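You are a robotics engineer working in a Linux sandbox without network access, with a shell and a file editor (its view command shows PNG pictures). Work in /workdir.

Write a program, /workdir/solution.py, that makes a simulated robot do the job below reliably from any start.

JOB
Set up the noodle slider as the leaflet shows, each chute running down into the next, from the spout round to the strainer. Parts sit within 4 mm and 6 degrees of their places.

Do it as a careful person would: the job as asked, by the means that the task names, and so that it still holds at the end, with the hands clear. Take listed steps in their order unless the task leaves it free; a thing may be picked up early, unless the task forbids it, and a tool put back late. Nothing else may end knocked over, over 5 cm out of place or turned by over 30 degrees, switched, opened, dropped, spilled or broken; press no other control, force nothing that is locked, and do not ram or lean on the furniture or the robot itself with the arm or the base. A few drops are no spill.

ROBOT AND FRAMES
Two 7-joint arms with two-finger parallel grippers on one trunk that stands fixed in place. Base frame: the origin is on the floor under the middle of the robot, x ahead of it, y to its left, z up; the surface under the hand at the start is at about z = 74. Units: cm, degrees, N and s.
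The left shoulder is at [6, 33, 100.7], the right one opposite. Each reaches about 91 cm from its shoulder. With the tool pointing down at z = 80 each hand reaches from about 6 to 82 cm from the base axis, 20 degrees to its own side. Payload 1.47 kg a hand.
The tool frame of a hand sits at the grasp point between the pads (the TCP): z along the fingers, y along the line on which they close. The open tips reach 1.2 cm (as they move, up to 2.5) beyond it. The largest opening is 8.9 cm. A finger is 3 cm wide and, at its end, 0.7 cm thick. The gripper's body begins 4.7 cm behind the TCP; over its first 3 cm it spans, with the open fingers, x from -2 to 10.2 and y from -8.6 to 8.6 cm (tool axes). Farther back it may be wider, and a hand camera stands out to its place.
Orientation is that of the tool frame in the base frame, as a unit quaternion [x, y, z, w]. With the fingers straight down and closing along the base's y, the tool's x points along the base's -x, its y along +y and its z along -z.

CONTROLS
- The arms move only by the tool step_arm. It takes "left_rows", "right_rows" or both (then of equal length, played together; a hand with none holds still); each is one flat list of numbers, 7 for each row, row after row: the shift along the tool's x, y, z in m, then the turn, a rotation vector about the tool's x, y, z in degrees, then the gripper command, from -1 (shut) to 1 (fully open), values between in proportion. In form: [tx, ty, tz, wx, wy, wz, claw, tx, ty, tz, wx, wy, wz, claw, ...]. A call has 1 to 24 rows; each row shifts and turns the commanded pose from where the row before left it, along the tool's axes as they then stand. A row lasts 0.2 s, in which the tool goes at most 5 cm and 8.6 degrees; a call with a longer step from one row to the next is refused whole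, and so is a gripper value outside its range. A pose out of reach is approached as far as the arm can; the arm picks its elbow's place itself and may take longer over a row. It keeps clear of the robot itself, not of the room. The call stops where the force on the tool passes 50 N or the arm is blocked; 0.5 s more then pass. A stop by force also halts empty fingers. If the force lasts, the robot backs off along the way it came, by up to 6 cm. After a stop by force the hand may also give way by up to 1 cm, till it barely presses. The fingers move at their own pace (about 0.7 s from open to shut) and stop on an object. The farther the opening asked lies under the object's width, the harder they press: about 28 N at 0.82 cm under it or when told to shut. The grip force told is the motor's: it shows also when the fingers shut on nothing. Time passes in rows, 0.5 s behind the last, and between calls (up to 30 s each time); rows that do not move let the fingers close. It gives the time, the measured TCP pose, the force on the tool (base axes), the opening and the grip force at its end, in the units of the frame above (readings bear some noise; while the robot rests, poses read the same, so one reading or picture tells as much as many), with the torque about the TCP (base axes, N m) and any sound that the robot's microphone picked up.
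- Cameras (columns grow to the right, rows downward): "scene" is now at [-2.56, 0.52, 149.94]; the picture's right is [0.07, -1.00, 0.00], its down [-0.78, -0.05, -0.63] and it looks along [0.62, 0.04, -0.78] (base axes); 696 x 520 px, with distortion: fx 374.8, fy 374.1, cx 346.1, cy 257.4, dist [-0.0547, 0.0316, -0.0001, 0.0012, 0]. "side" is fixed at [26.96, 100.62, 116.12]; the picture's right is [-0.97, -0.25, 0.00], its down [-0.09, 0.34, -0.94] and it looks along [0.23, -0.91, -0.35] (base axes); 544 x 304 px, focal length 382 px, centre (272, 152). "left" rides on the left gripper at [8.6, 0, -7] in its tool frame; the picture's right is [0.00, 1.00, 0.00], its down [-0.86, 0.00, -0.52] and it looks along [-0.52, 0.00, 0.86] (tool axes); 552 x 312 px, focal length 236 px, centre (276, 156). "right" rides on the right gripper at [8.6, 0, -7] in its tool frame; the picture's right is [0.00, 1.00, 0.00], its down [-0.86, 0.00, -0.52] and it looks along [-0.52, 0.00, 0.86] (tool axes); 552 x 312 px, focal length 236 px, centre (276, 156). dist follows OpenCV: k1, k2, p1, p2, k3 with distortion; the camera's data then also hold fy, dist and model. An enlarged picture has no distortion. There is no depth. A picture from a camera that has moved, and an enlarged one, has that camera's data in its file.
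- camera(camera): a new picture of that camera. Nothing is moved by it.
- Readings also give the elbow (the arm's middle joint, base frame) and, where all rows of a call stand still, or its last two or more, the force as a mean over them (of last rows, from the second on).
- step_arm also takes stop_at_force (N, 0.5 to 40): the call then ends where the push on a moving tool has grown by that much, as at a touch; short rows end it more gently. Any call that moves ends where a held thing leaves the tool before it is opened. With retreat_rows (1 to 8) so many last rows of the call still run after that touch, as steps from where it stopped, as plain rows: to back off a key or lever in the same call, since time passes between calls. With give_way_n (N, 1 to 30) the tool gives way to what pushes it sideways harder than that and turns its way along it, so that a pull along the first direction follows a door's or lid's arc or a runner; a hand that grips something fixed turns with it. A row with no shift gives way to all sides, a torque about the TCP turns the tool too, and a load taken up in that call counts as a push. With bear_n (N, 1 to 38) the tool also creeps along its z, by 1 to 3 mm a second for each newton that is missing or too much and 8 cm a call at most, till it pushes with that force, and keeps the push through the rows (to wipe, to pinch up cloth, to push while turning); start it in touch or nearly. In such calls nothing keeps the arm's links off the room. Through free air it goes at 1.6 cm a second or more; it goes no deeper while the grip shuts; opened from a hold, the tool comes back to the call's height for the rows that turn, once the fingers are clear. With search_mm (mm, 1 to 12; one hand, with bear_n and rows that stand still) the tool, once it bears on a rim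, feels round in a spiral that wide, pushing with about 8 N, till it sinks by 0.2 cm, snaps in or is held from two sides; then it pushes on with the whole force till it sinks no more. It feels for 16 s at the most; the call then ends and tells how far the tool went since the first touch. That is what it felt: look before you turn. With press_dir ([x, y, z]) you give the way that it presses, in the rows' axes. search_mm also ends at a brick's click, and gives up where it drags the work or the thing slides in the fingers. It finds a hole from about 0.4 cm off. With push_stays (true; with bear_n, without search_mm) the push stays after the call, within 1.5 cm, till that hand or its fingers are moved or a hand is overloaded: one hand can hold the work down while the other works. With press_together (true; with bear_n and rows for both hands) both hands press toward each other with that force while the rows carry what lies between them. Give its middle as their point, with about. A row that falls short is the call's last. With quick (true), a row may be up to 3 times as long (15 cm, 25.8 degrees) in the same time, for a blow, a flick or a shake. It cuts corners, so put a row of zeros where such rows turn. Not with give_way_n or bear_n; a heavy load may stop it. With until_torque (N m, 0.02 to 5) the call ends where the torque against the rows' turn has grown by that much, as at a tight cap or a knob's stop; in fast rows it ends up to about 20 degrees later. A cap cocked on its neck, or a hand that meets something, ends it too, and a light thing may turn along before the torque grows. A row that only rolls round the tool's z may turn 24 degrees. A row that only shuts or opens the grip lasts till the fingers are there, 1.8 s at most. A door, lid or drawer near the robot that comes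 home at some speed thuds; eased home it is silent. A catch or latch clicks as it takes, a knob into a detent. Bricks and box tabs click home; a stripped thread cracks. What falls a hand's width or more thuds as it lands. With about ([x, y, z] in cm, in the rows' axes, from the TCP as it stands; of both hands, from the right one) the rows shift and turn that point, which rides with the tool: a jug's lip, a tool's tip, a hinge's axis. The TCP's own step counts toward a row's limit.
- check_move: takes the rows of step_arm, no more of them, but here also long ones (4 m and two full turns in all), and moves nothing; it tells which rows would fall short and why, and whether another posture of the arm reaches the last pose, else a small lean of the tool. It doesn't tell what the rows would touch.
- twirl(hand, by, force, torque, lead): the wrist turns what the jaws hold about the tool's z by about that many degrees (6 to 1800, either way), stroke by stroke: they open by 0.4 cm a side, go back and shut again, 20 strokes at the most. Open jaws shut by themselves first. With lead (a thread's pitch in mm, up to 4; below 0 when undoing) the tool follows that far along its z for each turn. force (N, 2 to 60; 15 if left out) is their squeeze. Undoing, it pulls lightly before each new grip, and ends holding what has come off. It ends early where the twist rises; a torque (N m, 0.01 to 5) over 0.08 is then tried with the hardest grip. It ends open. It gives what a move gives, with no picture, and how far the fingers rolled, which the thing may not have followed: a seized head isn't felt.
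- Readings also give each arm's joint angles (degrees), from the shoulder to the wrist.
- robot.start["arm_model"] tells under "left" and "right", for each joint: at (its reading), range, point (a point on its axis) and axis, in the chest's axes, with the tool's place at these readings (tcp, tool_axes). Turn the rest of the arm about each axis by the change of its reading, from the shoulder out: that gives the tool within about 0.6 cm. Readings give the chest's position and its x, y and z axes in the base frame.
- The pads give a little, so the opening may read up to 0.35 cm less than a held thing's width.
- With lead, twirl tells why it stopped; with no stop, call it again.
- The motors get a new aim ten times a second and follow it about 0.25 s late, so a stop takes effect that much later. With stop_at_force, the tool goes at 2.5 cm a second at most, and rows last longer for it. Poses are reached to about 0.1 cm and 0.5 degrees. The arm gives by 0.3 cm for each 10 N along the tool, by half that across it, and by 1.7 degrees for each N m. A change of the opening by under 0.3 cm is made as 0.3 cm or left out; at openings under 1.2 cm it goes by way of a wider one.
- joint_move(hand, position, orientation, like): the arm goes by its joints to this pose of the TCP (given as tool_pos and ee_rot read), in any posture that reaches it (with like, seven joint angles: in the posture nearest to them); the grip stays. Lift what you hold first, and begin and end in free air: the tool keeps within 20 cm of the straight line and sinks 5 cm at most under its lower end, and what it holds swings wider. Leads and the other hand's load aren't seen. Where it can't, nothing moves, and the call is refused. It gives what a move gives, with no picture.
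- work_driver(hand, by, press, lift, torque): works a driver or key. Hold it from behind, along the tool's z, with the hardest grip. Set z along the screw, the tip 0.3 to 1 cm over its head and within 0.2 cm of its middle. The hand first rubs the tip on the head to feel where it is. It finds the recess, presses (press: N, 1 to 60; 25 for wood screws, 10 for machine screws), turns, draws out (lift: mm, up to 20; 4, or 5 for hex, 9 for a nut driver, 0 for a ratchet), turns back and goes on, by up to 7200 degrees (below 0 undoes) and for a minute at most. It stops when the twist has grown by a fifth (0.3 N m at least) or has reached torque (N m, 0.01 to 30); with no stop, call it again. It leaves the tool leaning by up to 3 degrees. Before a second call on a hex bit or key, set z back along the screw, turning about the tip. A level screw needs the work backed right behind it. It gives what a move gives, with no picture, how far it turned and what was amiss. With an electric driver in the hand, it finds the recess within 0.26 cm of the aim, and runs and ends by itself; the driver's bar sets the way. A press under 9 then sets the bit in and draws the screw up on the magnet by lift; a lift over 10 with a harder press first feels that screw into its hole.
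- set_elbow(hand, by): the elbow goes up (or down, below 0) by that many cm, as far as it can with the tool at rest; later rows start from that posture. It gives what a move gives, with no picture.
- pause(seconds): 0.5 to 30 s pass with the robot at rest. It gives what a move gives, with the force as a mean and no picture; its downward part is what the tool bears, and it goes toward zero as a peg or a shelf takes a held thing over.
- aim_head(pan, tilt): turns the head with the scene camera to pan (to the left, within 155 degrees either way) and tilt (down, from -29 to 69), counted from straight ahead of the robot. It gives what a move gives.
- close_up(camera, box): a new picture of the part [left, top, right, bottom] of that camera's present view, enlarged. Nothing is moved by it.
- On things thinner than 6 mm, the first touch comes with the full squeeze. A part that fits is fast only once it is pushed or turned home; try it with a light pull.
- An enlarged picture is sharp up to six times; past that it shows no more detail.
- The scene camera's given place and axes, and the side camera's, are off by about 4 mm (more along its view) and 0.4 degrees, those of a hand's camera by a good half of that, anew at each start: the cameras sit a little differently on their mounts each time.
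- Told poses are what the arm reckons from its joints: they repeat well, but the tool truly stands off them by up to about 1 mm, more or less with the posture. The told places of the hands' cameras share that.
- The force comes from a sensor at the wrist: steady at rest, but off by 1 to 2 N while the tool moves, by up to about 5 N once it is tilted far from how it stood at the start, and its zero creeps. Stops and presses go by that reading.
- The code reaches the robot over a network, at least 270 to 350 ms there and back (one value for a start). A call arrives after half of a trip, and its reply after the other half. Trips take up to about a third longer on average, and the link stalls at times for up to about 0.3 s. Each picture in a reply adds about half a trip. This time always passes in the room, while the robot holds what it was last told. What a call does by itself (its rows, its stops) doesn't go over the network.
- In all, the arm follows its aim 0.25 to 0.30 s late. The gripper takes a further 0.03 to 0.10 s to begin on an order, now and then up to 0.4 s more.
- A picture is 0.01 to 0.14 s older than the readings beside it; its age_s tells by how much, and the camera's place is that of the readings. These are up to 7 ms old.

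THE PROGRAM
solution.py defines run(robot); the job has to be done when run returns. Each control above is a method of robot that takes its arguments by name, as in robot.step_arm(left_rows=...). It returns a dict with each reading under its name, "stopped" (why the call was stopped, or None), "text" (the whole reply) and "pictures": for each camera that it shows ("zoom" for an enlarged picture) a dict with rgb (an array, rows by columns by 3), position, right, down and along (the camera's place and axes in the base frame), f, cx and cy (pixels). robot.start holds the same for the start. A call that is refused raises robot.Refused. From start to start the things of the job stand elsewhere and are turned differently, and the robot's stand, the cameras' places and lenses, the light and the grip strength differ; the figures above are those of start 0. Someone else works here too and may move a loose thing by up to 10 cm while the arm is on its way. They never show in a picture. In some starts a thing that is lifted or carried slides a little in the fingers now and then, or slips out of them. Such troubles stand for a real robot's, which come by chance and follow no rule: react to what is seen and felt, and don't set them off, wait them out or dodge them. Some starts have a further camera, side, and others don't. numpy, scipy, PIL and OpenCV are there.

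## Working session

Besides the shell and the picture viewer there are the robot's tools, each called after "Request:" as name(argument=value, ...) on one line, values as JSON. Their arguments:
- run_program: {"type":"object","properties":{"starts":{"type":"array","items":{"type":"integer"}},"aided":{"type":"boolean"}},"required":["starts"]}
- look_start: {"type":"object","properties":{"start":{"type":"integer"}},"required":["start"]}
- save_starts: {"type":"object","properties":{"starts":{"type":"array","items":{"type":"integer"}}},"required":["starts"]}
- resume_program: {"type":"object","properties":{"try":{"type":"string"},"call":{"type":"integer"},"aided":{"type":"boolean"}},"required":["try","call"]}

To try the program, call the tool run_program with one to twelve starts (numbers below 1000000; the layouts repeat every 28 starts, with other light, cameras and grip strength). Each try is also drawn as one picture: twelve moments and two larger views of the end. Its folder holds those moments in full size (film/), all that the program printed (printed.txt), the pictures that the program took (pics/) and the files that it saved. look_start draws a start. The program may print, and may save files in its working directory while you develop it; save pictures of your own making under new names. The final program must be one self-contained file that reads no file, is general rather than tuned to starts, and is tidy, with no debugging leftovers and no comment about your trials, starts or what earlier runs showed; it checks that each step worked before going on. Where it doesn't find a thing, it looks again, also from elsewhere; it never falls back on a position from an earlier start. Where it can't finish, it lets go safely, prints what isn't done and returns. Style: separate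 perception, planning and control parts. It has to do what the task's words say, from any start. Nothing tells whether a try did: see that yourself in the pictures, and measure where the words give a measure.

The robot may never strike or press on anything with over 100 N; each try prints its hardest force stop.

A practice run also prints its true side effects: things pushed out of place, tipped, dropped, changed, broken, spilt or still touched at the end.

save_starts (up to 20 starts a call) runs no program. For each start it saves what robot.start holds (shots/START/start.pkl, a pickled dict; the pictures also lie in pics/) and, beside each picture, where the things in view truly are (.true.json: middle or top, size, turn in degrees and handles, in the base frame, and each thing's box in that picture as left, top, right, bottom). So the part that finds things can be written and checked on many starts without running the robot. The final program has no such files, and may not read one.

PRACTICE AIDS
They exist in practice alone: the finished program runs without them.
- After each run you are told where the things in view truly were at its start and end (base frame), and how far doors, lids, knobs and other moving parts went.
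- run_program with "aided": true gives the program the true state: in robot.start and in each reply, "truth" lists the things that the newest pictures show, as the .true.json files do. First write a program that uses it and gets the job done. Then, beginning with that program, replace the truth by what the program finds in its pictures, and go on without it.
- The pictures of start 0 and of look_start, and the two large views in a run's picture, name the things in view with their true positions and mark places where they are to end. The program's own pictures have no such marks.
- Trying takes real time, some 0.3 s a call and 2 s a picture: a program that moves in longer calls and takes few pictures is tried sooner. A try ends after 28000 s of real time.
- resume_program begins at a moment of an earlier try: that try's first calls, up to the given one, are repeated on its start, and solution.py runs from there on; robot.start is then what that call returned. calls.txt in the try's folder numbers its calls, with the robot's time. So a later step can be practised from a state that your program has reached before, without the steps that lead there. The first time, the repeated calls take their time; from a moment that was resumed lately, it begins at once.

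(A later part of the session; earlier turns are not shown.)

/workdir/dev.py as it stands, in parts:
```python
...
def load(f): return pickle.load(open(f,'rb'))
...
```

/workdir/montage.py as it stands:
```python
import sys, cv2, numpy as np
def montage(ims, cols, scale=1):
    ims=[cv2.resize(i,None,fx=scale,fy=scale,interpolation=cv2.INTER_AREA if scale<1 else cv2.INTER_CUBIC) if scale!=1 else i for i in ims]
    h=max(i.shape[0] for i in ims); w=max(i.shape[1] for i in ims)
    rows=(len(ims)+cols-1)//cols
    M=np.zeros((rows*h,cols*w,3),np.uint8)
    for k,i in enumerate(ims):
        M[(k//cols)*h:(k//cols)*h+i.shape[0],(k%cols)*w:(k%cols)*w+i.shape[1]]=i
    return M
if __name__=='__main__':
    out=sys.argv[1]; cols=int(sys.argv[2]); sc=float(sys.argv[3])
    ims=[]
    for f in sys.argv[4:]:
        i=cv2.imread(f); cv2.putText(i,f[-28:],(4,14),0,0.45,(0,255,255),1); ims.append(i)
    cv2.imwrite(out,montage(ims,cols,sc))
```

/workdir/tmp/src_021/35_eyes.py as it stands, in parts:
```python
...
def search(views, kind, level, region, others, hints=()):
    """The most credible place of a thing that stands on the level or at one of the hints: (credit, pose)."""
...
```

Request:
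run_program(starts=[0,1,3,4,5,7,8,9,10,11,12,13], aided=true)

```text
start 0: the program ran to its end; ended at 1266 s after 756 calls; force stops 0; side effects: none; picture: runs/023_start0/film.png
truly, at the start (base frame, cm): shortest pillar middle [55.2, 44.8, 76.8], turned -165.0 degrees; noodle chute middle [34.5, -12.0, 76.4], turned 83.0 degrees; short pillar middle [64.3, 37.5, 79.7], turned -98.0 degrees; noodle chute middle [40.3, -30.0, 76.4], turned -123.0 degrees; tall pillar middle [62.2, 21.5, 82.0], turned -98.0 degrees; noodle chute middle [52.7, -25.5, 76.4], turned 93.0 degrees; tallest pillar middle [63.6, 32.2, 84.2], turned -98.0 degrees; noodle chute middle [68.7, -17.2, 76.4], turned -95.0 degrees; water pump middle [41.1, 25.1, 76.0], turned -110.0 degrees; noodle strainer middle [52.9, 52.9, 75.6], turned -105.0 degrees; dipping cup middle [52.3, 25.0, 76.8], turned 96.0 degrees; riser pipe middle [65.0, 42.9, 85.0], turned -98.0 degrees; water spout middle [36.3, 35.9, 76.1], turned -113.0 degrees; slider base middle [50.3, 0.0, 76.6], turned -90.0 degrees; pillar holder middle [63.6, 32.2, 75.0], turned -98.0 degrees
truly, at the end (base frame, cm): shortest pillar middle [44.0, -5.5, 77.5], turned 180.0 degrees; noodle chute middle [44.0, -5.5, 81.4], turned 90.0 degrees; short pillar middle [52.5, -11.0, 79.7], turned -179.0 degrees; noodle chute middle [58.0, -2.5, 90.4], turned -90.0 degrees; tall pillar middle [58.0, -2.5, 82.0], turned -90.0 degrees; noodle chute middle [52.5, -11.0, 85.9], turned -180.0 degrees; tallest pillar middle [49.5, 3.0, 84.2], turned -90.0 degrees; noodle chute middle [49.5, 3.0, 94.9], turned 1.0 degrees; water pump middle [44.1, 10.7, 78.0], turned -90.0 degrees; noodle strainer middle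 [44.0, 3.1, 77.6], turned -93.0 degrees; dipping cup middle [56.0, 10.6, 78.8], turned 97.0 degrees; riser pipe middle [44.4, 10.3, 89.0], turned -90.0 degrees; water spout middle [44.7, 6.1, 99.8], turned -90.0 degrees
At the chute on the tallest pillar: the chute isn't where it should be.
At the spout: the spout isn't where it should be.
At the spout: the left hand has no grasp for the spout.
At the spout: no grasp takes the part to its place.
At the spout: no grasp takes the part to its place.
At the spout: no grasp takes the part to its place.
At the spout: no grasp takes the part to its place.
At the spout: no grasp takes the part to its place.
Not done: spout.
real 1774 cpu 166

start 1: the program ran to its end; ended at 719 s after 416 calls; force stops 0; side effects: sm pillar3 is still touched; picture: runs/023_start1/film.png
truly, at the start (base frame, cm): shortest pillar middle [70.6, 27.0, 76.8], turned 72.0 degrees; noodle chute middle [26.0, -36.0, 76.4], turned 91.0 degrees; short pillar middle [54.0, 27.0, 79.7], turned -93.0 degrees; noodle chute middle [36.5, -41.3, 76.4], turned -93.0 degrees; tall pillar middle [53.0, 10.9, 82.0], turned -93.0 degrees; noodle chute middle [49.9, -41.4, 76.4], turned -83.0 degrees; tallest pillar middle [53.7, 21.7, 84.2], turned -93.0 degrees; noodle chute middle [66.5, -36.1, 76.4], turned 105.0 degrees; water pump middle [49.3, 42.0, 76.0], turned 174.0 degrees; noodle strainer middle [43.4, 19.3, 75.6], turned -64.0 degrees; dipping cup middle [28.8, -8.1, 76.8], turned 40.0 degrees; riser pipe middle [54.3, 32.4, 85.0], turned -93.0 degrees; water spout middle [34.9, 22.3, 76.1], turned 106.0 degrees; slider base middle [45.3, -10.0, 76.6], turned -90.0 degrees; pillar holder middle [53.7, 21.7, 75.0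], turned -93.0 degrees; slider leaflet middle [71.4, -0.1, 87.3], turned -92.0 degrees
truly, at the end (base frame, cm): shortest pillar middle [38.8, -15.6, 77.5], turned 0.0 degrees; noodle chute middle [26.0, -36.0, 76.4], turned 91.0 degrees; short pillar middle [54.0, 27.0, 79.7], turned -93.0 degrees; noodle chute middle [36.5, -41.3, 76.4], turned -93.0 degrees; tall pillar middle [53.0, 10.9, 82.0], turned -93.0 degrees; noodle chute middle [49.9, -41.4, 76.4], turned -83.0 degrees; tallest pillar middle [53.6, 21.8, 85.5], turned -89.0 degrees; noodle chute middle [66.5, -36.1, 76.4], turned 105.0 degrees; water pump middle [38.8, 0.5, 78.0], turned -180.0 degrees; noodle strainer middle [38.8, -6.9, 77.6], turned -81.0 degrees; dipping cup middle [50.8, 0.6, 78.8], turned 42.0 degrees; riser pipe middle [54.3, 32.4, 85.0], turned -93.0 degrees; water spout middle [34.9, 22.3, 76.1], turned 106.0 degrees; pillar holder middle [53.7, 21.7, 75.0], turned -93.0 degrees; slider leaflet middle [71.4, -0.1, 87.3], turned -92.0 degrees; slider base middle [45.2, -10.0, 76.6], turned -90.0 degrees
At the strainer: the strainer isn't where it should be.
At the tallest pillar: the tallest pillar doesn't show well in the fingers.
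At the tallest pillar: the tallest pillar doesn't show well in the fingers.
At the tallest pillar: the tallest pillar doesn't show well in the fingers.
At the tallest pillar: the tallest pillar doesn't show well in the fingers.
At the tallest pillar: the tallest pillar doesn't show well in the fingers.
At the tallest pillar: the tallest pillar doesn't show well in the fingers.
At the tallest pillar: the tallest pillar doesn't show well in the fingers.
Not done: tallest pillar, tall pillar, short pillar, chute on the shortest pillar, chute on the short pillar, chute on the tall pillar, chute on the tallest pillar, riser pipe, spout.
real 992 cpu 43

start 3: the program ran to its end; ended at 1164 s after 681 calls; force stops 0; side effects: none; picture: runs/023_start3/film.png
truly, at the start (base frame, cm): shortest pillar middle [27.1, 18.4, 76.8], turned -3.0 degrees; noodle chute middle [28.2, -12.1, 76.4], turned 108.0 degrees; short pillar middle [57.5, 34.3, 79.7], turned -102.0 degrees; noodle chute middle [38.1, -31.2, 76.4], turned -99.0 degrees; tall pillar middle [54.0, 18.4, 82.0], turned -102.0 degrees; noodle chute middle [54.1, -30.6, 76.4], turned 69.0 degrees; tallest pillar middle [56.4, 29.0, 84.2], turned -102.0 degrees; noodle chute middle [60.4, -2.7, 76.4], turned -88.0 degrees; water pump middle [44.2, 30.9, 76.0], turned 113.0 degrees; noodle strainer middle [26.5, 10.8, 75.6], turned -152.0 degrees; dipping cup middle [34.4, 32.0, 76.8], turned 171.0 degrees; riser pipe middle [58.7, 39.5, 85.0], turned -102.0 degrees; water spout middle [39.2, 45.0, 76.1], turned -25.0 degrees; slider base middle [45.3, -5.0, 76.6], turned -90.0 degrees; slider leaflet middle [78.8, -0.5, 87.3], turned -91.0 degrees; pillar holder middle [56.4, 29.0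, 75.0], turned -102.0 degrees
truly, at the end (base frame, cm): shortest pillar middle [39.0, -10.5, 77.5], turned 0.0 degrees; noodle chute middle [39.0, -10.5, 81.4], turned 90.0 degrees; short pillar middle [47.5, -16.0, 79.7], turned -180.0 degrees; noodle chute middle [47.4, -16.0, 85.9], turned -180.0 degrees; tall pillar middle [53.0, -7.5, 82.0], turned -90.0 degrees; noodle chute middle [44.4, -2.0, 94.9], turned 0.0 degrees; tallest pillar middle [44.5, -2.0, 84.2], turned -90.0 degrees; noodle chute middle [53.0, -7.5, 90.4], turned -90.0 degrees; water pump middle [39.0, 5.6, 78.0], turned 90.0 degrees; noodle strainer middle [39.0, -1.9, 77.6], turned -136.0 degrees; dipping cup middle [51.0, 5.6, 78.8], turned 168.0 degrees; riser pipe middle [39.0, 5.2, 89.0], turned -90.0 degrees; water spout middle [39.1, 1.0, 99.8], turned -90.0 degrees
The noodle slider is set up.
real 1561 cpu 60

start 4: the program ran to its end; ended at 767 s after 431 calls; force stops 1, the hardest at 50 N; side effects: none; picture: runs/023_start4/film.png
truly, at the start (base frame, cm): shortest pillar middle [61.9, 16.0, 76.8], turned 48.0 degrees; noodle chute middle [34.1, -16.6, 76.4], turned 18.0 degrees; short pillar middle [58.5, 42.7, 79.7], turned -91.0 degrees; noodle chute middle [39.1, -30.5, 76.4], turned -101.0 degrees; tall pillar middle [58.1, 26.5, 82.0], turned -91.0 degrees; noodle chute middle [46.5, -24.0, 76.4], turned 88.0 degrees; tallest pillar middle [58.4, 37.3, 84.2], turned -91.0 degrees; noodle chute middle [58.5, -23.2, 76.4], turned -118.0 degrees; water pump middle [43.0, 30.5, 76.0], turned -150.0 degrees; noodle strainer middle [32.6, 52.7, 75.6], turned -179.0 degrees; dipping cup middle [48.3, 46.6, 76.8], turned -20.0 degrees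; riser pipe middle [58.7, 48.1, 85.0], turned -91.0 degrees; water spout middle [25.3, 22.3, 76.1], turned -96.0 degrees; slider base middle [45.3, 5.0, 76.6], turned -90.0 degrees; pillar holder middle [58.4, 37.3, 75.0], turned -91.0 degrees; slider leaflet middle [77.2, 8.4, 87.3], turned -93.0 degrees
truly, at the end (base frame, cm): shortest pillar middle [39.0, -0.5, 77.5], turned 90.0 degrees; noodle chute middle [34.1, -16.6, 76.4], turned 18.0 degrees; short pillar middle [59.4, -3.2, 76.1], turned -94.0 degrees; noodle chute middle [39.1, -30.5, 76.4], turned -101.0 degrees; tall pillar middle [53.0, 2.5, 82.0], turned -90.0 degrees; noodle chute middle [46.5, -24.0, 76.4], turned 88.0 degrees; tallest pillar middle [44.5, 8.0, 84.2], turned -89.0 degrees; noodle chute middle [58.5, -23.2, 76.4], turned -118.0 degrees; water pump middle [39.0, 15.6, 78.0], turned -180.0 degrees; noodle strainer middle [39.0, 8.1, 77.6], turned 172.0 degrees; dipping cup middle [51.0, 15.6, 78.8], turned -13.0 degrees; riser pipe middle [58.7, 48.1, 85.0], turned -91.0 degrees; water spout middle [25.3, 22.3, 76.1], turned -96.0 degrees
At the tallest pillar: the tallest pillar slipped out of the fingers.
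At the short pillar: the short pillar slipped out of the fingers.
At the short pillar: the short pillar isn't where it should be.
At the short pillar: the short pillar isn't where it should be.
At the short pillar: the short pillar isn't where it should be.
At the short pillar: the short pillar isn't where it should be.
At the short pillar: the short pillar isn't where it should be.
At the short pillar: the short pillar isn't where it should be.
Not done: short pillar, chute on the shortest pillar, chute on the short pillar, chute on the tall pillar, chute on the tallest pillar, riser pipe, spout.
real 996 cpu 54

start 5: the program ran to its end; ended at 1189 s after 706 calls; force stops 0; side effects: none; picture: runs/023_start5/film.png
truly, at the start (base frame, cm): shortest pillar middle [47.8, 30.5, 76.8], turned 24.0 degrees; noodle chute middle [36.7, -30.5, 76.4], turned 90.0 degrees; short pillar middle [64.6, 39.2, 79.7], turned -82.0 degrees; noodle chute middle [43.6, -26.7, 76.4], turned -93.0 degrees; tall pillar middle [66.8, 23.1, 82.0], turned -82.0 degrees; noodle chute middle [51.2, -26.1, 76.4], turned 89.0 degrees; tallest pillar middle [65.4, 33.8, 84.2], turned -82.0 degrees; noodle chute middle [62.2, -32.0, 76.4], turned -107.0 degrees; water pump middle [30.2, 8.5, 76.0], turned 35.0 degrees; noodle strainer middle [48.6, 22.4, 75.6], turned -14.0 degrees; dipping cup middle [48.5, 39.5, 76.8], turned -81.0 degrees; riser pipe middle [63.9, 44.5, 85.0], turned -82.0 degrees; water spout middle [33.5, 36.6, 76.1], turned -172.0 degrees; slider base middle [50.3, 0.0, 76.6], turned -90.0 degrees; pillar holder middle [65.4, 33.8, 75.0], turned -82.0 degrees; slider leaflet middle [81.5, -3.1, 87.3], turned -92.0 degrees
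truly, at the end (base frame, cm): shortest pillar middle [44.0, -5.5, 77.5], turned 1.0 degrees; noodle chute middle [49.5, 3.0, 94.9], turned -2.0 degrees; short pillar middle [52.5, -11.0, 79.7], turned 180.0 degrees; noodle chute middle [58.1, -2.5, 90.4], turned -90.0 degrees; tall pillar middle [58.1, -2.5, 82.0], turned -90.0 degrees; noodle chute middle [52.6, -11.0, 85.9], turned 180.0 degrees; tallest pillar middle [49.6, 3.0, 84.2], turned -92.0 degrees; noodle chute middle [44.0, -5.5, 81.4], turned 92.0 degrees; water pump middle [44.1, 10.6, 78.0], turned 0.0 degrees; noodle strainer middle [44.1, 3.1, 77.6], turned -28.0 degrees; dipping cup middle [56.1, 10.6, 78.8], turned -84.0 degrees; riser pipe middle [44.1, 10.7, 89.0], turned -90.0 degrees; water spout middle [33.5, 36.6, 76.1], turned -172.0 degrees
At the spout: the spout isn't where it should be.
At the spout: the spout isn't where it should be.
At the spout: the spout isn't where it should be.
At the spout: the spout isn't where it should be.
At the spout: the spout isn't where it should be.
At the spout: the spout isn't where it should be.
At the spout: the spout isn't where it should be.
Not done: spout.
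real 1597 cpu 63

start 7: the program ran to its end; ended at 2083 s after 1248 calls; force stops 0; side effects: none; picture: runs/023_start7/film.png
truly, at the start (base frame, cm): shortest pillar middle [70.4, 44.8, 76.8], turned 82.0 degrees; noodle chute middle [27.8, -33.5, 76.4], turned 85.0 degrees; short pillar middle [52.8, 39.8, 79.7], turned -90.0 degrees; noodle chute middle [40.3, -32.7, 76.4], turned -103.0 degrees; tall pillar middle [52.8, 23.6, 82.0], turned -90.0 degrees; noodle chute middle [52.0, -25.2, 76.4], turned -96.0 degrees; tallest pillar middle [52.8, 34.4, 84.2], turned -90.0 degrees; noodle chute middle [56.6, -40.9, 76.4], turned 6.0 degrees; water pump middle [33.6, 22.4, 76.0], turned -10.0 degrees; noodle strainer middle [69.0, 24.2, 75.6], turned -80.0 degrees; dipping cup middle [42.8, 41.7, 76.8], turned -72.0 degrees; riser pipe middle [52.8, 45.2, 85.0], turned -90.0 degrees; water spout middle [27.7, 15.0, 76.1], turned 171.0 degrees; slider base middle [45.3, 0.0, 76.6], turned -90.0 degrees; pillar holder middle [52.8, 34.4, 75.0], turned -90.0 degrees; slider leaflet middle [74.3, -7.5, 87.3], turned -108.0 degrees
truly, at the end (base frame, cm): shortest pillar middle [38.9, -5.4, 77.5], turned 90.0 degrees; noodle chute middle [39.0, -5.4, 81.4], turned 90.0 degrees; short pillar middle [47.4, -11.0, 79.7], turned 180.0 degrees; noodle chute middle [53.0, -2.5, 90.4], turned -90.0 degrees; tall pillar middle [53.0, -2.5, 82.0], turned -90.0 degrees; noodle chute middle [47.4, -10.9, 85.9], turned 179.0 degrees; tallest pillar middle [44.5, 3.0, 84.2], turned -90.0 degrees; noodle chute middle [44.5, 3.0, 94.9], turned 0.0 degrees; water pump middle [39.0, 10.7, 78.0], turned 0.0 degrees; noodle strainer middle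 [39.0, 3.2, 77.6], turned -85.0 degrees; dipping cup middle [51.0, 10.6, 78.8], turned -164.0 degrees; riser pipe middle [39.0, 10.7, 89.0], turned -90.0 degrees; water spout middle [28.0, 15.2, 76.1], turned 171.0 degrees
At the dipping cup: the dipping cup slipped out of the fingers.
At the pump: the pump doesn't go in.
At the riser pipe: the riser pipe isn't where it should be.
At the riser pipe: the riser pipe isn't where it should be.
At the riser pipe: the riser pipe isn't where it should be.
At the spout: the seat for the spout isn't where it should be.
At the spout: the seat for the spout isn't where it should be.
At the spout: the spout isn't where it should be.
At the spout: the right hand has no clear way.
At the spout: the spout isn't where it should be.
At the spout: the right hand has no clear way.
At the spout: the seat for the spout isn't where it should be.
Not done: spout.
real 2933 cpu 81

start 8: the program ran to its end; ended at 1591 s after 804 calls; force stops 0; side effects: sm pillar1 on the floor; picture: runs/023_start8/film.png
truly, at the start (base frame, cm): shortest pillar middle [66.5, -8.2, 76.8], turned -163.0 degrees; noodle chute middle [33.5, -14.1, 76.4], turned -75.0 degrees; short pillar middle [50.6, 42.7, 79.7], turned -99.0 degrees; noodle chute middle [42.4, -29.4, 76.4], turned -90.0 degrees; tall pillar middle [48.2, 26.7, 82.0], turned -99.0 degrees; noodle chute middle [51.1, -24.8, 76.4], turned 75.0 degrees; tallest pillar middle [49.8, 37.4, 84.2], turned -99.0 degrees; noodle chute middle [64.1, -20.4, 76.4], turned -116.0 degrees; water pump middle [66.8, 13.2, 76.0], turned -64.0 degrees; noodle strainer middle [64.8, 56.8, 75.6], turned -132.0 degrees; dipping cup middle [38.1, 39.4, 76.8], turned -22.0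 degrees; riser pipe middle [51.5, 48.1, 85.0], turned -99.0 degrees; water spout middle [34.5, 22.5, 76.1], turned 103.0 degrees; pillar holder middle [49.8, 37.4, 75.0], turned -99.0 degrees; slider base middle [50.3, 5.0, 76.6], turned -90.0 degrees; slider leaflet middle [84.4, 8.1, 87.3], turned -93.0 degrees
truly, at the end (base frame, cm): shortest pillar middle [44.0, -0.5, 77.5], turned 180.0 degrees; noodle chute middle [33.5, -14.1, 76.4], turned -75.0 degrees; short pillar middle [59.4, 53.8, 1.1], turned 85.0 degrees; noodle chute middle [42.4, -29.4, 76.4], turned -90.0 degrees; tall pillar middle [58.0, 2.5, 82.0], turned -90.0 degrees; noodle chute middle [51.1, -24.8, 76.4], turned 75.0 degrees; tallest pillar middle [49.5, 8.0, 84.2], turned -90.0 degrees; noodle chute middle [64.1, -20.4, 76.4], turned -116.0 degrees; water pump middle [44.0, 15.7, 78.0], turned -90.0 degrees; noodle strainer middle [44.0, 8.1, 77.6], turned -145.0 degrees; dipping cup middle [56.0, 15.7, 78.8], turned -22.0 degrees; riser pipe middle [51.4, 48.1, 85.0], turned -99.0 degrees; water spout middle [34.5, 22.5, 76.1], turned 103.0 degrees; pillar holder middle [49.8, 37.4, 75.0], turned -99.0 degrees
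At the short pillar: the short pillar doesn't go in.
At the short pillar: the short pillar slipped out of the fingers.
At the short pillar: the part is nowhere to be seen.
At the short pillar: the part is nowhere to be seen.
At the short pillar: the part is nowhere to be seen.
At the short pillar: the part is nowhere to be seen.
At the short pillar: the part is nowhere to be seen.
Not done: short pillar, chute on the shortest pillar, chute on the short pillar, chute on the tall pillar, chute on the tallest pillar, riser pipe, spout.
real 1795 cpu 78

start 9: the program ran to its end; ended at 1078 s after 566 calls; force stops 0; side effects: none; picture: runs/023_start9/film.png
truly, at the start (base frame, cm): shortest pillar middle [59.2, 18.7, 76.8], turned 160.0 degrees; noodle chute middle [36.5, -27.9, 76.4], turned 84.0 degrees; short pillar middle [62.1, 40.8, 79.7], turned -87.0 degrees; noodle chute middle [46.9, -25.6, 76.4], turned -100.0 degrees; tall pillar middle [63.0, 24.6, 82.0], turned -87.0 degrees; noodle chute middle [55.2, -30.9, 76.4], turned 93.0 degrees; tallest pillar middle [62.4, 35.4, 84.2], turned -87.0 degrees; noodle chute middle [70.6, -31.7, 76.4], turned 71.0 degrees; water pump middle [36.1, -0.4, 76.0], turned 16.0 degrees; noodle strainer middle [41.3, 42.6, 75.6], turned -132.0 degrees; dipping cup middle [43.7, 26.6, 76.8], turned -172.0 degrees; riser pipe middle [61.9, 46.2, 85.0], turned -87.0 degrees; water spout middle [38.6, 12.6, 76.1], turned -89.0 degrees; slider base middle [55.3, 0.0, 76.6], turned -90.0 degrees; pillar holder middle [62.4, 35.4, 75.0], turned -87.0 degrees
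truly, at the end (base frame, cm): shortest pillar middle [49.0, -5.5, 77.5], turned 90.0 degrees; noodle chute middle [49.0, -5.5, 81.4], turned 91.0 degrees; short pillar middle [57.5, -11.0, 79.7], turned 180.0 degrees; noodle chute middle [46.9, -25.6, 76.4], turned -100.0 degrees; tall pillar middle [63.0, -2.5, 82.0], turned -90.0 degrees; noodle chute middle [52.9, -28.4, 76.4], turned 80.0 degrees; tallest pillar middle [54.5, 3.0, 84.2], turned -89.0 degrees; noodle chute middle [57.5, -11.0, 85.9], turned 180.0 degrees; water pump middle [49.1, 10.5, 78.0], turned 90.0 degrees; noodle strainer middle [49.0, 3.1, 77.6], turned -117.0 degrees; dipping cup middle [61.1, 10.6, 78.8], turned -176.0 degrees; riser pipe middle [61.9, 46.2, 85.0], turned -87.0 degrees; water spout middle [38.6, 12.6, 76.1], turned -89.0 degrees
At the pump: the pump isn't where it should be.
At the pump: the pump slipped out of the fingers.
At the chute on the short pillar: the chute slipped out of the fingers.
At the chute on the tall pillar: the right hand has no grasp for the chute.
At the chute on the tall pillar: no grasp takes the part to its place.
At the chute on the tall pillar: no grasp takes the part to its place.
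At the chute on the tall pillar: no grasp takes the part to its place.
At the chute on the tall pillar: no grasp takes the part to its place.
At the chute on the tall pillar: no grasp takes the part to its place.
At the chute on the tall pillar: no grasp takes the part to its place.
Not done: chute on the tall pillar, chute on the tallest pillar, riser pipe, spout.
real 1447 cpu 193

start 10: the program ran to its end; ended at 1032 s after 438 calls; force stops 0; side effects: none; picture: runs/023_start10/film.png
truly, at the start (base frame, cm): shortest pillar middle [26.5, 25.5, 76.8], turned -56.0 degrees; noodle chute middle [24.6, -37.7, 76.4], turned 86.0 degrees; short pillar middle [55.4, 30.8, 79.7], turned -93.0 degrees; noodle chute middle [32.3, -35.5, 76.4], turned -94.0 degrees; tall pillar middle [54.6, 14.6, 82.0], turned -93.0 degrees; noodle chute middle [49.6, -34.4, 76.4], turned 95.0 degrees; tallest pillar middle [55.1, 25.4, 84.2], turned -93.0 degrees; noodle chute middle [56.2, -30.0, 76.4], turned 88.0 degrees; water pump middle [73.3, 20.9, 76.0], turned 81.0 degrees; noodle strainer middle [28.1, 11.2, 75.6], turned -91.0 degrees; dipping cup middle [45.7, 49.9, 76.8], turned -105.0 degrees; riser pipe middle [55.7, 36.2, 85.0], turned -93.0 degrees; water spout middle [39.3, 23.1, 76.1], turned -65.0 degrees; slider base middle [45.3, -5.0, 76.6], turned -90.0 degrees; pillar holder middle [55.1, 25.4, 75.0], turned -93.0 degrees; slider leaflet middle [78.6, -8.8, 87.3], turned -91.0 degrees
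truly, at the end (base frame, cm): shortest pillar middle [26.5, 25.5, 76.8], turned -56.0 degrees; noodle chute middle [24.6, -37.7, 76.4], turned 86.0 degrees; short pillar middle [55.4, 30.8, 79.7], turned -93.0 degrees; noodle chute middle [32.3, -35.5, 76.4], turned -94.0 degrees; tall pillar middle [54.6, 14.6, 82.0], turned -93.0 degrees; noodle chute middle [49.6, -34.4, 76.4], turned 95.0 degrees; tallest pillar middle [55.1, 25.4, 84.2], turned -93.0 degrees; noodle chute middle [56.2, -30.0, 76.4], turned 88.0 degrees; water pump middle [73.3, 20.9, 76.0], turned 81.0 degrees; noodle strainer middle [28.1, 11.2, 75.6], turned -91.0 degrees; dipping cup middle [48.3, -0.7, 78.8], turned -146.0 degrees; riser pipe middle [55.7, 36.2, 85.0], turned -93.0 degrees; water spout middle [39.3, 23.1, 76.1], turned -65.0 degrees
At the dipping cup: the dipping cup slipped out of the fingers.
At the dipping cup: the part is nowhere to be seen.
At the dipping cup: the part is nowhere to be seen.
At the dipping cup: the part is nowhere to be seen.
At the dipping cup: the part is nowhere to be seen.
At the dipping cup: the part is nowhere to be seen.
At the dipping cup: the part is nowhere to be seen.
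Not done: dipping cup, strainer, pump, shortest pillar, tallest pillar, tall pillar, short pillar, chute on the shortest pillar, chute on the short pillar, chute on the tall pillar, chute on the tallest pillar, riser pipe, spout.
real 996 cpu 45

start 11: the program ran to its end; ended at 937 s after 545 calls; force stops 0; side effects: none; picture: runs/023_start11/film.png
truly, at the start (base frame, cm): shortest pillar middle [53.0, 21.0, 76.8], turned 84.0 degrees; noodle chute middle [39.2, -41.3, 76.4], turned -68.0 degrees; short pillar middle [69.5, 29.7, 79.7], turned -89.0 degrees; noodle chute middle [48.7, -43.4, 76.4], turned -84.0 degrees; tall pillar middle [69.7, 13.5, 82.0], turned -89.0 degrees; noodle chute middle [57.6, -36.3, 76.4], turned 97.0 degrees; tallest pillar middle [69.6, 24.3, 84.2], turned -89.0 degrees; noodle chute middle [68.9, -40.8, 76.4], turned 89.0 degrees; water pump middle [58.9, 33.5, 76.0], turned -41.0 degrees; noodle strainer middle [70.9, 2.5, 75.6], turned -3.0 degrees; dipping cup middle [40.9, 24.7, 76.8], turned 105.0 degrees; riser pipe middle [69.4, 35.1, 85.0], turned -89.0 degrees; water spout middle [48.9, 15.1, 76.1], turned -3.0 degrees; slider base middle [55.3, -10.0, 76.6], turned -90.0 degrees
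truly, at the end (base frame, cm): shortest pillar middle [49.0, -15.6, 77.5], turned 90.0 degrees; noodle chute middle [57.6, -21.0, 85.9], turned -180.0 degrees; short pillar middle [57.5, -21.0, 79.7], turned -180.0 degrees; noodle chute middle [48.7, -43.4, 76.4], turned -84.0 degrees; tall pillar middle [63.0, -12.6, 82.0], turned -90.0 degrees; noodle chute middle [53.8, -45.2, 76.4], turned 98.0 degrees; tallest pillar middle [54.5, -7.1, 84.2], turned -90.0 degrees; noodle chute middle [49.0, -15.6, 81.4], turned 90.0 degrees; water pump middle [49.0, 0.5, 78.0], turned 0.0 degrees; noodle strainer middle [49.0, -7.0, 77.6], turned -5.0 degrees; dipping cup middle [61.0, 0.5, 78.8], turned 105.0 degrees; riser pipe middle [69.4, 35.1, 85.0], turned -89.0 degrees; water spout middle [48.9, 15.1, 76.1], turned -3.0 degrees
At the chute on the short pillar: the chute isn't where it should be.
At the chute on the tall pillar: no grasp takes the part to its place.
At the chute on the tall pillar: no grasp takes the part to its place.
At the chute on the tall pillar: no grasp takes the part to its place.
At the chute on the tall pillar: no grasp takes the part to its place.
At the chute on the tall pillar: no grasp takes the part to its place.
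At the chute on the tall pillar: no grasp takes the part to its place.
At the chute on the tall pillar: no grasp takes the part to its place.
Not done: chute on the tall pillar, chute on the tallest pillar, riser pipe, spout.
real 1258 cpu 81

start 12: the program ran to its end; ended at 1980 s after 1157 calls; force stops 0; side effects: none; picture: runs/023_start12/film.png
truly, at the start (base frame, cm): shortest pillar middle [41.8, 33.8, 76.8], turned -140.0 degrees; noodle chute middle [37.4, -15.5, 76.4], turned -77.0 degrees; short pillar middle [61.1, 25.8, 79.7], turned -97.0 degrees; noodle chute middle [39.4, -46.4, 76.4], turned -67.0 degrees; tall pillar middle [59.2, 9.7, 82.0], turned -97.0 degrees; noodle chute middle [56.0, -41.3, 76.4], turned -70.0 degrees; tallest pillar middle [60.5, 20.4, 84.2], turned -97.0 degrees; noodle chute middle [68.6, -36.0, 76.4], turned -93.0 degrees; water pump middle [35.4, 0.5, 76.0], turned 154.0 degrees; noodle strainer middle [49.5, 11.4, 75.6], turned 77.0 degrees; dipping cup middle [71.6, 26.8, 76.8], turned -167.0 degrees; riser pipe middle [61.7, 31.1, 85.0], turned -97.0 degrees; water spout middle [60.8, 46.8, 76.1], turned 7.0 degrees; slider base middle [55.3, -10.0, 76.6], turned -90.0 degrees; pillar holder middle [60.5, 20.4, 75.0], turned -97.0 degrees
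truly, at the end (base frame, cm): shortest pillar middle [48.8, -15.4, 77.5], turned 180.0 degrees; noodle chute middle [48.9, -15.4, 81.4], turned 90.0 degrees; short pillar middle [57.3, -20.9, 79.7], turned 180.0 degrees; noodle chute middle [54.4, -6.9, 94.9], turned 0.0 degrees; tall pillar middle [62.9, -12.5, 82.0], turned -90.0 degrees; noodle chute middle [62.9, -12.5, 90.4], turned -90.0 degrees; tallest pillar middle [54.4, -6.9, 84.2], turned -90.0 degrees; noodle chute middle [57.3, -20.9, 85.9], turned 180.0 degrees; water pump middle [48.9, 0.7, 78.0], turned 180.0 degrees; noodle strainer middle [48.9, -6.8, 77.6], turned 59.0 degrees; dipping cup middle [60.9, 0.6, 78.8], turned -169.0 degrees; riser pipe middle [49.0, 0.3, 89.0], turned -90.0 degrees; water spout middle [49.0, -3.9, 99.8], turned -90.0 degrees
At the strainer: the strainer isn't where it should be.
At the pump: the pump isn't where it should be.
At the tall pillar: the tall pillar isn't where it should be.
At the short pillar: the short pillar doesn't go in.
At the short pillar: the short pillar doesn't go in.
The noodle slider is set up.
real 2652 cpu 82

start 13: the program ran to its end; ended at 1254 s after 776 calls; force stops 0; side effects: none; picture: runs/023_start13/film.png
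truly, at the start (base frame, cm): shortest pillar middle [46.4, 11.8, 76.8], turned 51.0 degrees; noodle chute middle [38.2, -32.5, 76.4], turned -76.0 degrees; short pillar middle [67.5, 27.1, 79.7], turned -102.0 degrees; noodle chute middle [47.7, -35.6, 76.4], turned -76.0 degrees; tall pillar middle [64.3, 11.2, 82.0], turned -102.0 degrees; noodle chute middle [56.8, -41.0, 76.4], turned 88.0 degrees; tallest pillar middle [66.4, 21.8, 84.2], turned -102.0 degrees; noodle chute middle [64.9, -43.9, 76.4], turned -106.0 degrees; water pump middle [59.6, 40.0, 76.0], turned -38.0 degrees; noodle strainer middle [37.3, -4.3, 75.6], turned 94.0 degrees; dipping cup middle [44.3, 37.3, 76.8], turned 135.0 degrees; riser pipe middle [68.6, 32.4, 85.0], turned -102.0 degrees; water spout middle [52.2, 16.9, 76.1], turned 112.0 degrees; slider base middle [55.3, -10.0, 76.6], turned -90.0 degrees; pillar holder middle [66.4, 21.8, 75.0], turned -102.0 degrees
truly, at the end (base frame, cm): shortest pillar middle [49.0, -15.5, 77.5], turned 90.0 degrees; noodle chute middle [57.4, -21.0, 85.9], turned 180.0 degrees; short pillar middle [57.5, -21.0, 79.7], turned 180.0 degrees; noodle chute middle [49.0, -15.5, 81.4], turned 90.0 degrees; tall pillar middle [63.0, -12.5, 82.0], turned -90.0 degrees; noodle chute middle [63.0, -12.5, 90.4], turned -90.0 degrees; tallest pillar middle [54.5, -7.0, 84.2], turned -90.0 degrees; noodle chute middle [54.5, -7.0, 94.9], turned 0.0 degrees; water pump middle [49.1, 0.7, 78.0], turned -90.0 degrees; noodle strainer middle [49.0, -6.9, 77.6], turned 107.0 degrees; dipping cup middle [61.1, 0.6, 78.8], turned 137.0 degrees; riser pipe middle [49.1, 0.3, 89.0], turned -90.0 degrees; water spout middle [49.1, -3.9, 99.8], turned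 -90.0 degrees
At the dipping cup: the fingers met something over the dipping cup.
At the riser pipe: the riser pipe isn't where it should be.
At the spout: the spout isn't where it should be.
The noodle slider is set up.
real 1639 cpu 62
```

```bash
cd /workdir && cat > slips.py <<'E'
from dev import *
import sys,re
def truths(d):
    return [(e[1], e[2] if isinstance(e[2],list) else e[2]['things']) for e in load(d+'/log.pkl') if e[0]=='truth']
if __name__=='__main__':
  for d in sorted(glob.glob('runs/%s_start*'%sys.argv[1]),key=lambda d:int(d.split('start')[1])):
    L=open(d+'/detail.txt').read().split('\n')
    for k,l in enumerate(L):
        if 'slipped' in l:
            j=max(i for i in range(k) if 'opening 0.00' in L[i]); g=int(L[j].split('call')[1]); c=int(re.search(r'call (\d+)',l).group(1))
            calls=open(d+'/calls.txt').read().split('\n'); t=lambda n:[x for x in calls if x.startswith('%d '%n)][0].split()[1]
            print(d[9:],l.strip(),'| grip call',g,'t',t(g),'->',t(c),'|',[x.split()[0] for x in L[j+1:k]][-6:], L[k-1].strip()[:140] if 'stop' in L[k-1] else '')
E
python slips.py 023; python slips.py 021; grep -h "stop at" runs/023_start4/detail.txt | cut -c1-250
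```

```text
start4 !! call 281 the tallest pillar slipped out of the fingers | grip call 263 t 454.5 -> 483.7 | ['seat', 'hold', 'hold', 'stop'] stop at call 280 stopped in row 5 (left hand): the force on the tool passed its limit at 50 N (the readings are from after the stop); the co
start4 !! call 356 the short pillar slipped out of the fingers | grip call 353 t 598.5 -> 608.8 | ['stop'] stop at call 356 stopped in row 14 (left hand): the held thing left the tool; the commanded pose is now the measured one
start7 !! call 53 the dipping cup slipped out of the fingers | grip call 51 t 116.7 -> 122.3 | ['stop'] stop at call 53 stopped in row 13 (left hand): the held thing left the tool; the commanded pose is now the measured one
start7 !! call 453 the pump slipped out of the fingers | grip call 207 t 372.1 -> 759.9 | ['poke', 'poke', 'poke', 'poke', '!!', 'stop'] stop at call 453 stopped in row 7 (right hand): the held thing left the tool; the commanded pose is now the measured one
start8 !! call 487 the short pillar slipped out of the fingers | grip call 336 t 579.9 -> 830.6 | ['poke', 'poke', '!!', 'survey', '==', 'stop'] stop at call 487 stopped in row 13 (left hand): the held thing left the tool; the commanded pose is now the measured one
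start9 !! call 151 the pump slipped out of the fingers | grip call 149 t 292.2 -> 296.1 | ['stop'] stop at call 151 stopped in row 4 (right hand): the held thing left the tool; the commanded pose is now the measured one
start9 !! call 474 the chute slipped out of the fingers | grip call 472 t 831.2 -> 836.0 | ['stop'] stop at call 474 stopped in row 8 (right hand): the held thing left the tool; the commanded pose is now the measured one
start10 !! call 59 the dipping cup slipped out of the fingers | grip call 55 t 128.0 -> 137.7 | ['stop'] stop at call 59 stopped in row 4 (left hand): the held thing left the tool; the commanded pose is now the measured one
   stop at call 280 stopped in row 5 (left hand): the force on the tool passed its limit at 50 N (the readings are from after the stop); the commanded pose is now the measured one
   stop at call 356 stopped in row 14 (left hand): the held thing left the tool; the commanded pose is now the measured oneTraceback (most recent call last):
  File "/workdir/slips.py", line 10, in <module>
    j=max(i for i in range(k) if 'opening 0.00' in L[i]); g=int(L[j].split('call')[1]); c=int(re.search(r'call (\d+)',l).group(1))
                                                                ~~~~~~~~~~~~~~~~~~^^^
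IndexError: list index out of range
```

```bash
cd /workdir && python - <<'E'
from dev import *
import re
# sizes of the changes of hold (slides) in run 023
for d in sorted(glob.glob('runs/023_start*'),key=lambda d:int(d.split('start')[1])):
    out=[]
    for l in open(d+'/detail.txt'):
        if l.startswith('=='): name=l[3:].split(' call')[0].replace('chute on the ','c-').replace(' pillar',''); n=0
        if l.strip().startswith('hold'):
            n+=1
            m=re.search(r'c (\S+) d\[(.*?)\] r\[(.*?)\]',l); c=float(m.group(1)); dd=np.array(m.group(2).split(),float); r=np.array(m.group(3).split(),float)
            if n<=2 and (np.linalg.norm(dd)>0.4 or np.linalg.norm(r)>3): out.append('%s#%d c%.2f d%s r%s'%(name,n,c,dd.round(1),r.round(0)))
    print(d[9:],*out,sep=' | ')
E
```

```text
start0
start1 | tallest#1 c0.14 d[ 0.1 -0.6 -0.4] r[-2. -0. -2.] | tallest#2 c0.12 d[ 0.1 -0.5 -0.4] r[-2. -0. -0.] | tallest#1 c0.14 d[ 0.2 -0.5 -0.2] r[-1.  0.  1.] | tallest#2 c0.20 d[ 0.1 -0.4 -0.7] r[-1.  0.  0.] | tallest#1 c0.10 d[-0.2  0.  -0. ] r[0. 1. 4.] | tallest#1 c0.12 d[ 0.  -0.5 -0.4] r[-1.  0. -1.] | tallest#2 c0.14 d[ 0.  -0.4 -0.5] r[-1.  1.  0.]
start3
start4 | tallest#1 c0.49 d[ 0. -0. -0.] r[ 0. -0.  3.]
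start5
start7 | c-short#2 c0.92 d[-0.   0.2  0.1] r[3. 0. 0.] | spout#1 c0.47 d[-0.1  0.  -0.3] r[0. 4. 0.]
start8 | short#1 c0.55 d[ 0.   0.  -0.5] r[-0.  0.  1.]
start9
start10
start11
start12 | short#1 c0.69 d[ 0.1 -0.   0.2] r[ 1.  1. -3.]
start13
```

```bash
cd /workdir && cat > tr.py <<'E'
from slips import *
d='runs/'+sys.argv[1]; name=sys.argv[2]; a,b=int(sys.argv[3]),int(sys.argv[4]); last=None
for c,T in truths(d):
    if a<=c<=b:
        s=[(t['centre'],t['yaw'],t['tilt'],t['foot_top_z']) for t in T if t['name']==name]
        if s and s!=last: print(c,*s); last=s
E
sed -n '/== tallest pillar/,/== tall pillar/p' runs/023_start4/detail.txt | cut -c1-190 | head -16; python tr.py 023_start4 "tallest pillar" 255 300; python tr.py 023_start4 "short pillar" 345 400; echo; python tr.py 023_start7 "dipping cup" 45 70;  python tr.py 023_start7 "water pump" 440 480; echo; python tr.py 023_start9 "water pump" 120 170; python tr.py 023_start10 "dipping cup" 50 70; sed -n '/== short pillar/,$p' runs/023_start8/detail.txt | cut -c1-150 | head -34
```

```text
== tallest pillar call 255 t 436.2
   measure v [75, 76] q 0.78 f 0.68 s 0.34 c 0.78 d[-0.05  0.01  0.12] r[ 0.1 -0.1 -9.4]
   plan left cost 0.0 lean 0 J [  4  10  -9 100   2  70 -82] model J7 -81 elbow off 1
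   measure v [77, 78] q 0.61 f 0.56 s 0.18 c 0.61 d[-0.01  0.01 -0.02] r[0.1 0.  0. ]
   opening 0.00 -> 2.2 F [0.6, 0.3, -0.5] call 263
   seat v [79, 80] q 0.45 f 0.37 s 0.29 c -1.00 d[ 0.05 -0.01 -0.03] r[-0.1  0.  -0.1]
   hold v [81, 82] q 0.49 f 0.38 s 0.16 c 0.49 d[ 0.04 -0.01 -0.  ] r[ 0.1 -0.   3. ]
   hold v [83, 84] q 0.50 f 0.43 s 0.16 c 0.50 d[ 0.02 -0.    0.  ] r[ 0.  -0.1  0.3]
   stop at call 280 stopped in row 5 (left hand): the force on the tool passed its limit at 50 N (the readings are from after the stop); the commanded pose is now the measured one
   !! call 281 the tallest pillar slipped out of the fingers
   opening 2.41 -> 2.44 F [-0.2, 0.4, -0.7] call 282
   survey v 85 lost [] changed [('tallest p', 44.6, 8.0, 84.1, -180, 0)]
== tall pillar call 289 t 494.6
255 ([58.4, 37.3, 84.2], -91.0, 0, [74.7, 93.8])
263 ([58.5, 37.3, 84.3], -91.0, 0, [74.7, 93.8])
264 ([58.5, 37.2, 88.0], -91.0, 0, [78.5, 97.6])
265 ([49.0, 9.1, 91.9], -86.0, 0, [82.4, 101.5])
267 ([39.3, 0.5, 92.0], -86.0, 0, [82.4, 101.5])
269 ([39.3, 0.5, 92.0], -87.0, 0, [82.4, 101.5])
271 ([44.7, 8.0, 87.4], -90.0, 0, [77.9, 97.0])
273 ([44.7, 8.0, 87.5], -90.0, 0, [77.9, 97.0])
274 ([44.6, 8.0, 84.3], -89.0, 1, [74.7, 93.8])
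275 ([44.6, 8.0, 84.3], -89.0, 0, [74.7, 93.8])
276 ([44.5, 8.0, 84.3], -89.0, 0, [74.7, 93.8])
278 ([44.4, 8.0, 84.3], -89.0, 1, [74.7, 93.8])
279 ([44.3, 8.1, 84.3], -89.0, 1, [74.7, 93.9])
280 ([44.4, 8.1, 84.3], -89.0, 1, [74.7, 93.8])
281 ([44.4, 8.0, 84.3], -89.0, 1, [74.7, 93.8])
282 ([44.5, 8.0, 84.3], -89.0, 0, [74.7, 93.8])
283 ([44.5, 8.0, 84.2], -89.0, 0, [74.7, 93.8])
345 ([58.5, 42.7, 79.7], -91.0, 0, [74.7, 84.8])
353 ([58.5, 42.7, 79.8], -91.0, 0, [74.7, 84.8])
354 ([58.6, 42.7, 83.5], -91.0, 0, [78.5, 88.6])
355 ([51.3, 7.2, 95.0], -92.0, 0, [90.0, 100.1])
356 ([49.4, -3.1, 81.1], -93.0, 5, [75.9, 86.2])
357 ([49.7, -3.3, 81.1], -92.0, 7, [75.9, 86.2])
358 ([59.4, -3.2, 76.1], -94.0, 107, [73.5, 78.8])

45 ([42.8, 41.7, 76.8], -72.0, 0, [74.0, 79.5])
52 ([42.8, 41.7, 79.7], -72.0, 0, [77.0, 82.5])
53 ([38.3, 33.6, 76.8], -167.0, 0, [74.0, 79.5])
440 ([39.3, 10.4, 79.5], 0.0, 1, [77.4, 81.5])
441 ([39.4, 10.5, 79.6], 0.0, 1, [77.6, 81.7])
442 ([39.4, 10.5, 79.4], 0.0, 1, [77.3, 81.4])
443 ([39.4, 10.5, 78.9], 0.0, 1, [76.9, 81.0])
444 ([39.5, 10.6, 78.8], 0.0, 0, [76.8, 80.8])
446 ([39.5, 10.5, 79.7], 0.0, 1, [77.7, 81.7])
447 ([39.1, 10.8, 79.7], 0.0, 1, [77.6, 81.7])
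448 ([39.1, 10.8, 79.4], 0.0, 1, [77.4, 81.4])
449 ([39.1, 10.8, 79.0], 0.0, 1, [77.0, 81.0])
450 ([39.1, 10.8, 78.8], 0.0, 0, [76.8, 80.8])
451 ([39.1, 10.9, 78.8], 0.0, 0, [76.8, 80.8])
452 ([39.1, 10.8, 79.7], 0.0, 1, [77.7, 81.7])
453 ([38.9, 10.7, 78.4], 0.0, 11, [76.0, 80.8])

120 ([36.1, -0.4, 76.0], 16.0, 0, [74.0, 78.0])
132 ([36.4, -9.9, 76.0], 16.0, 0, [74.0, 78.0])
149 ([36.4, -10.0, 76.0], 16.0, 0, [74.0, 78.0])
150 ([36.4, -10.0, 79.3], 16.0, 0, [77.3, 81.3])
151 ([36.2, -9.8, 76.0], 14.0, 0, [74.0, 78.0])
170 ([36.2, -9.8, 79.2], 14.0, 0, [77.2, 81.3])
50 ([45.7, 49.9, 76.8], -105.0, 0, [74.0, 79.5])
56 ([45.7, 49.9, 79.7], -105.0, 0, [76.9, 82.4])
57 ([49.5, 8.2, 85.7], -102.0, 0, [82.9, 88.5])
59 ([48.3, -0.7, 78.8], -146.0, 0, [76.0, 81.5])
== short pillar call 327 t 558.7
   measure v [111, 112] q 0.68 f 0.55 s 0.31 c 0.68 d[-0.2   0.06  0.07] r[ 0.3  0.1 29.3]
   plan left cost 1.2 lean 24 J [  7   5  -5 124 -28  58 -65] model J7 -64 elbow off 0
   measure v [113, 114] q 0.52 f 0.43 s 0.16 c 0.52 d[0.02 0.   0.03] r[-0. -0.  0.]
   opening 0.00 -> 2.19 F [0.3, -0.1, 0.2] call 336
   seat v [115, 116] q 0.64 f 0.46 s 0.39 c -1.00 d[ 0.08  0.06 -0.07] r[-0.  -0.   0.1]
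   hold v [117, 118] q 0.59 f 0.28 s 0.24 c 0.55 d[ 0.04  0.   -0.49] r[-0.   0.4  1.4]
   hold v [119, 120] q 0.54 f 0.31 s 0.17 c 0.54 d[-0.06 -0.01  0.07] r[-0.   0.   0.6]
   poke False [-0.02 -0.05  2.12] [-0.01  0.    0.02] -0.2 -0.2 2.5 6.6 -0.5
   hold v [121, 122] q 0.48 f 0.28 s 0.15 c 0.48 d[ 0.06  0.   -0.06] r[-0.  -0.1 -0.2]
   poke False [-0.01 -0.    2.09] [-0.05  0.02  0.04] 0.0 0.6 2.4 5.8 -0.3
   poke False [-0.06 -0.06  2.04] [-0.01 -0.09 -0.03] -0.1 0.8 2.4 6.6 -0.3
   poke False [0.05 0.05 2.13] [0.02 0.01 0.05] -0.1 0.0 2.1 5.6 -0.2
   poke False [-0.03  0.04  2.15] [-0.03 -0.02 -0.  ] -0.1 0.5 2.9 -0.3
   poke False [ 0.01 -0.01  2.04] [-0.   -0.01 -0.07] -0.1 2.6 7.6 -0.2
   poke False [0.02 0.02 2.11] [-0.02  0.01 -0.02] 0.0 2.5 5.7 -0.2
   poke False [0.07 0.07 2.05] [-0.02  0.02 -0.09] -0.1 2.6 7.4 -0.3
   hold v [123, 124] q 0.54 f 0.46 s 0.17 c 0.54 d[ 0.02 -0.    0.13] r[ 0.3 -1.5  0.6]
   poke False [-0.06  0.05  2.03] [0.02 0.01 0.02] -0.4 2.0 4.9 -0.3
   poke False [ 0.03 -0.02  2.07] [ 0.07 -0.02  0.  ] -0.1 3.0 -0.4
   poke False [ 0.02 -0.    2.01] [ 0.05 -0.07 -0.04] -0.1 2.1 4.4 -0.3
   poke False [-0.02 -0.01  2.1 ] [-0.02  0.02  0.04] 0.0 3.0 -0.2
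   poke False [-0.   -0.09  2.03] [-0.01 -0.06  0.01] 0.1 3.8 0.0
   poke False [-0.05 -0.06  2.06] [ 0.02 -0.02 -0.04] 0.2 5.0 0.0
   poke False [-0.01 -0.02  2.12] [ 0.02  0.02 -0.05] 0.3 3.7 0.1
   !! call 477 the short pillar doesn't go in
   survey v 125 lost [] changed []
== short pillar call 486 t 824.3
   stop at call 487 stopped in row 13 (left hand): the held thing left the tool; the commanded pose is now the measured one
   !! call 487 the short pillar slipped out of the fingers
   opening 1.00 -> 0.99 F [0.1, -0.4, 0.1] call 488
   survey v 129 lost ['short pillar'] changed []
   survey v 133 lost ['short pillar'] changed []
   survey v 137 lost ['short pillar'] changed []
```

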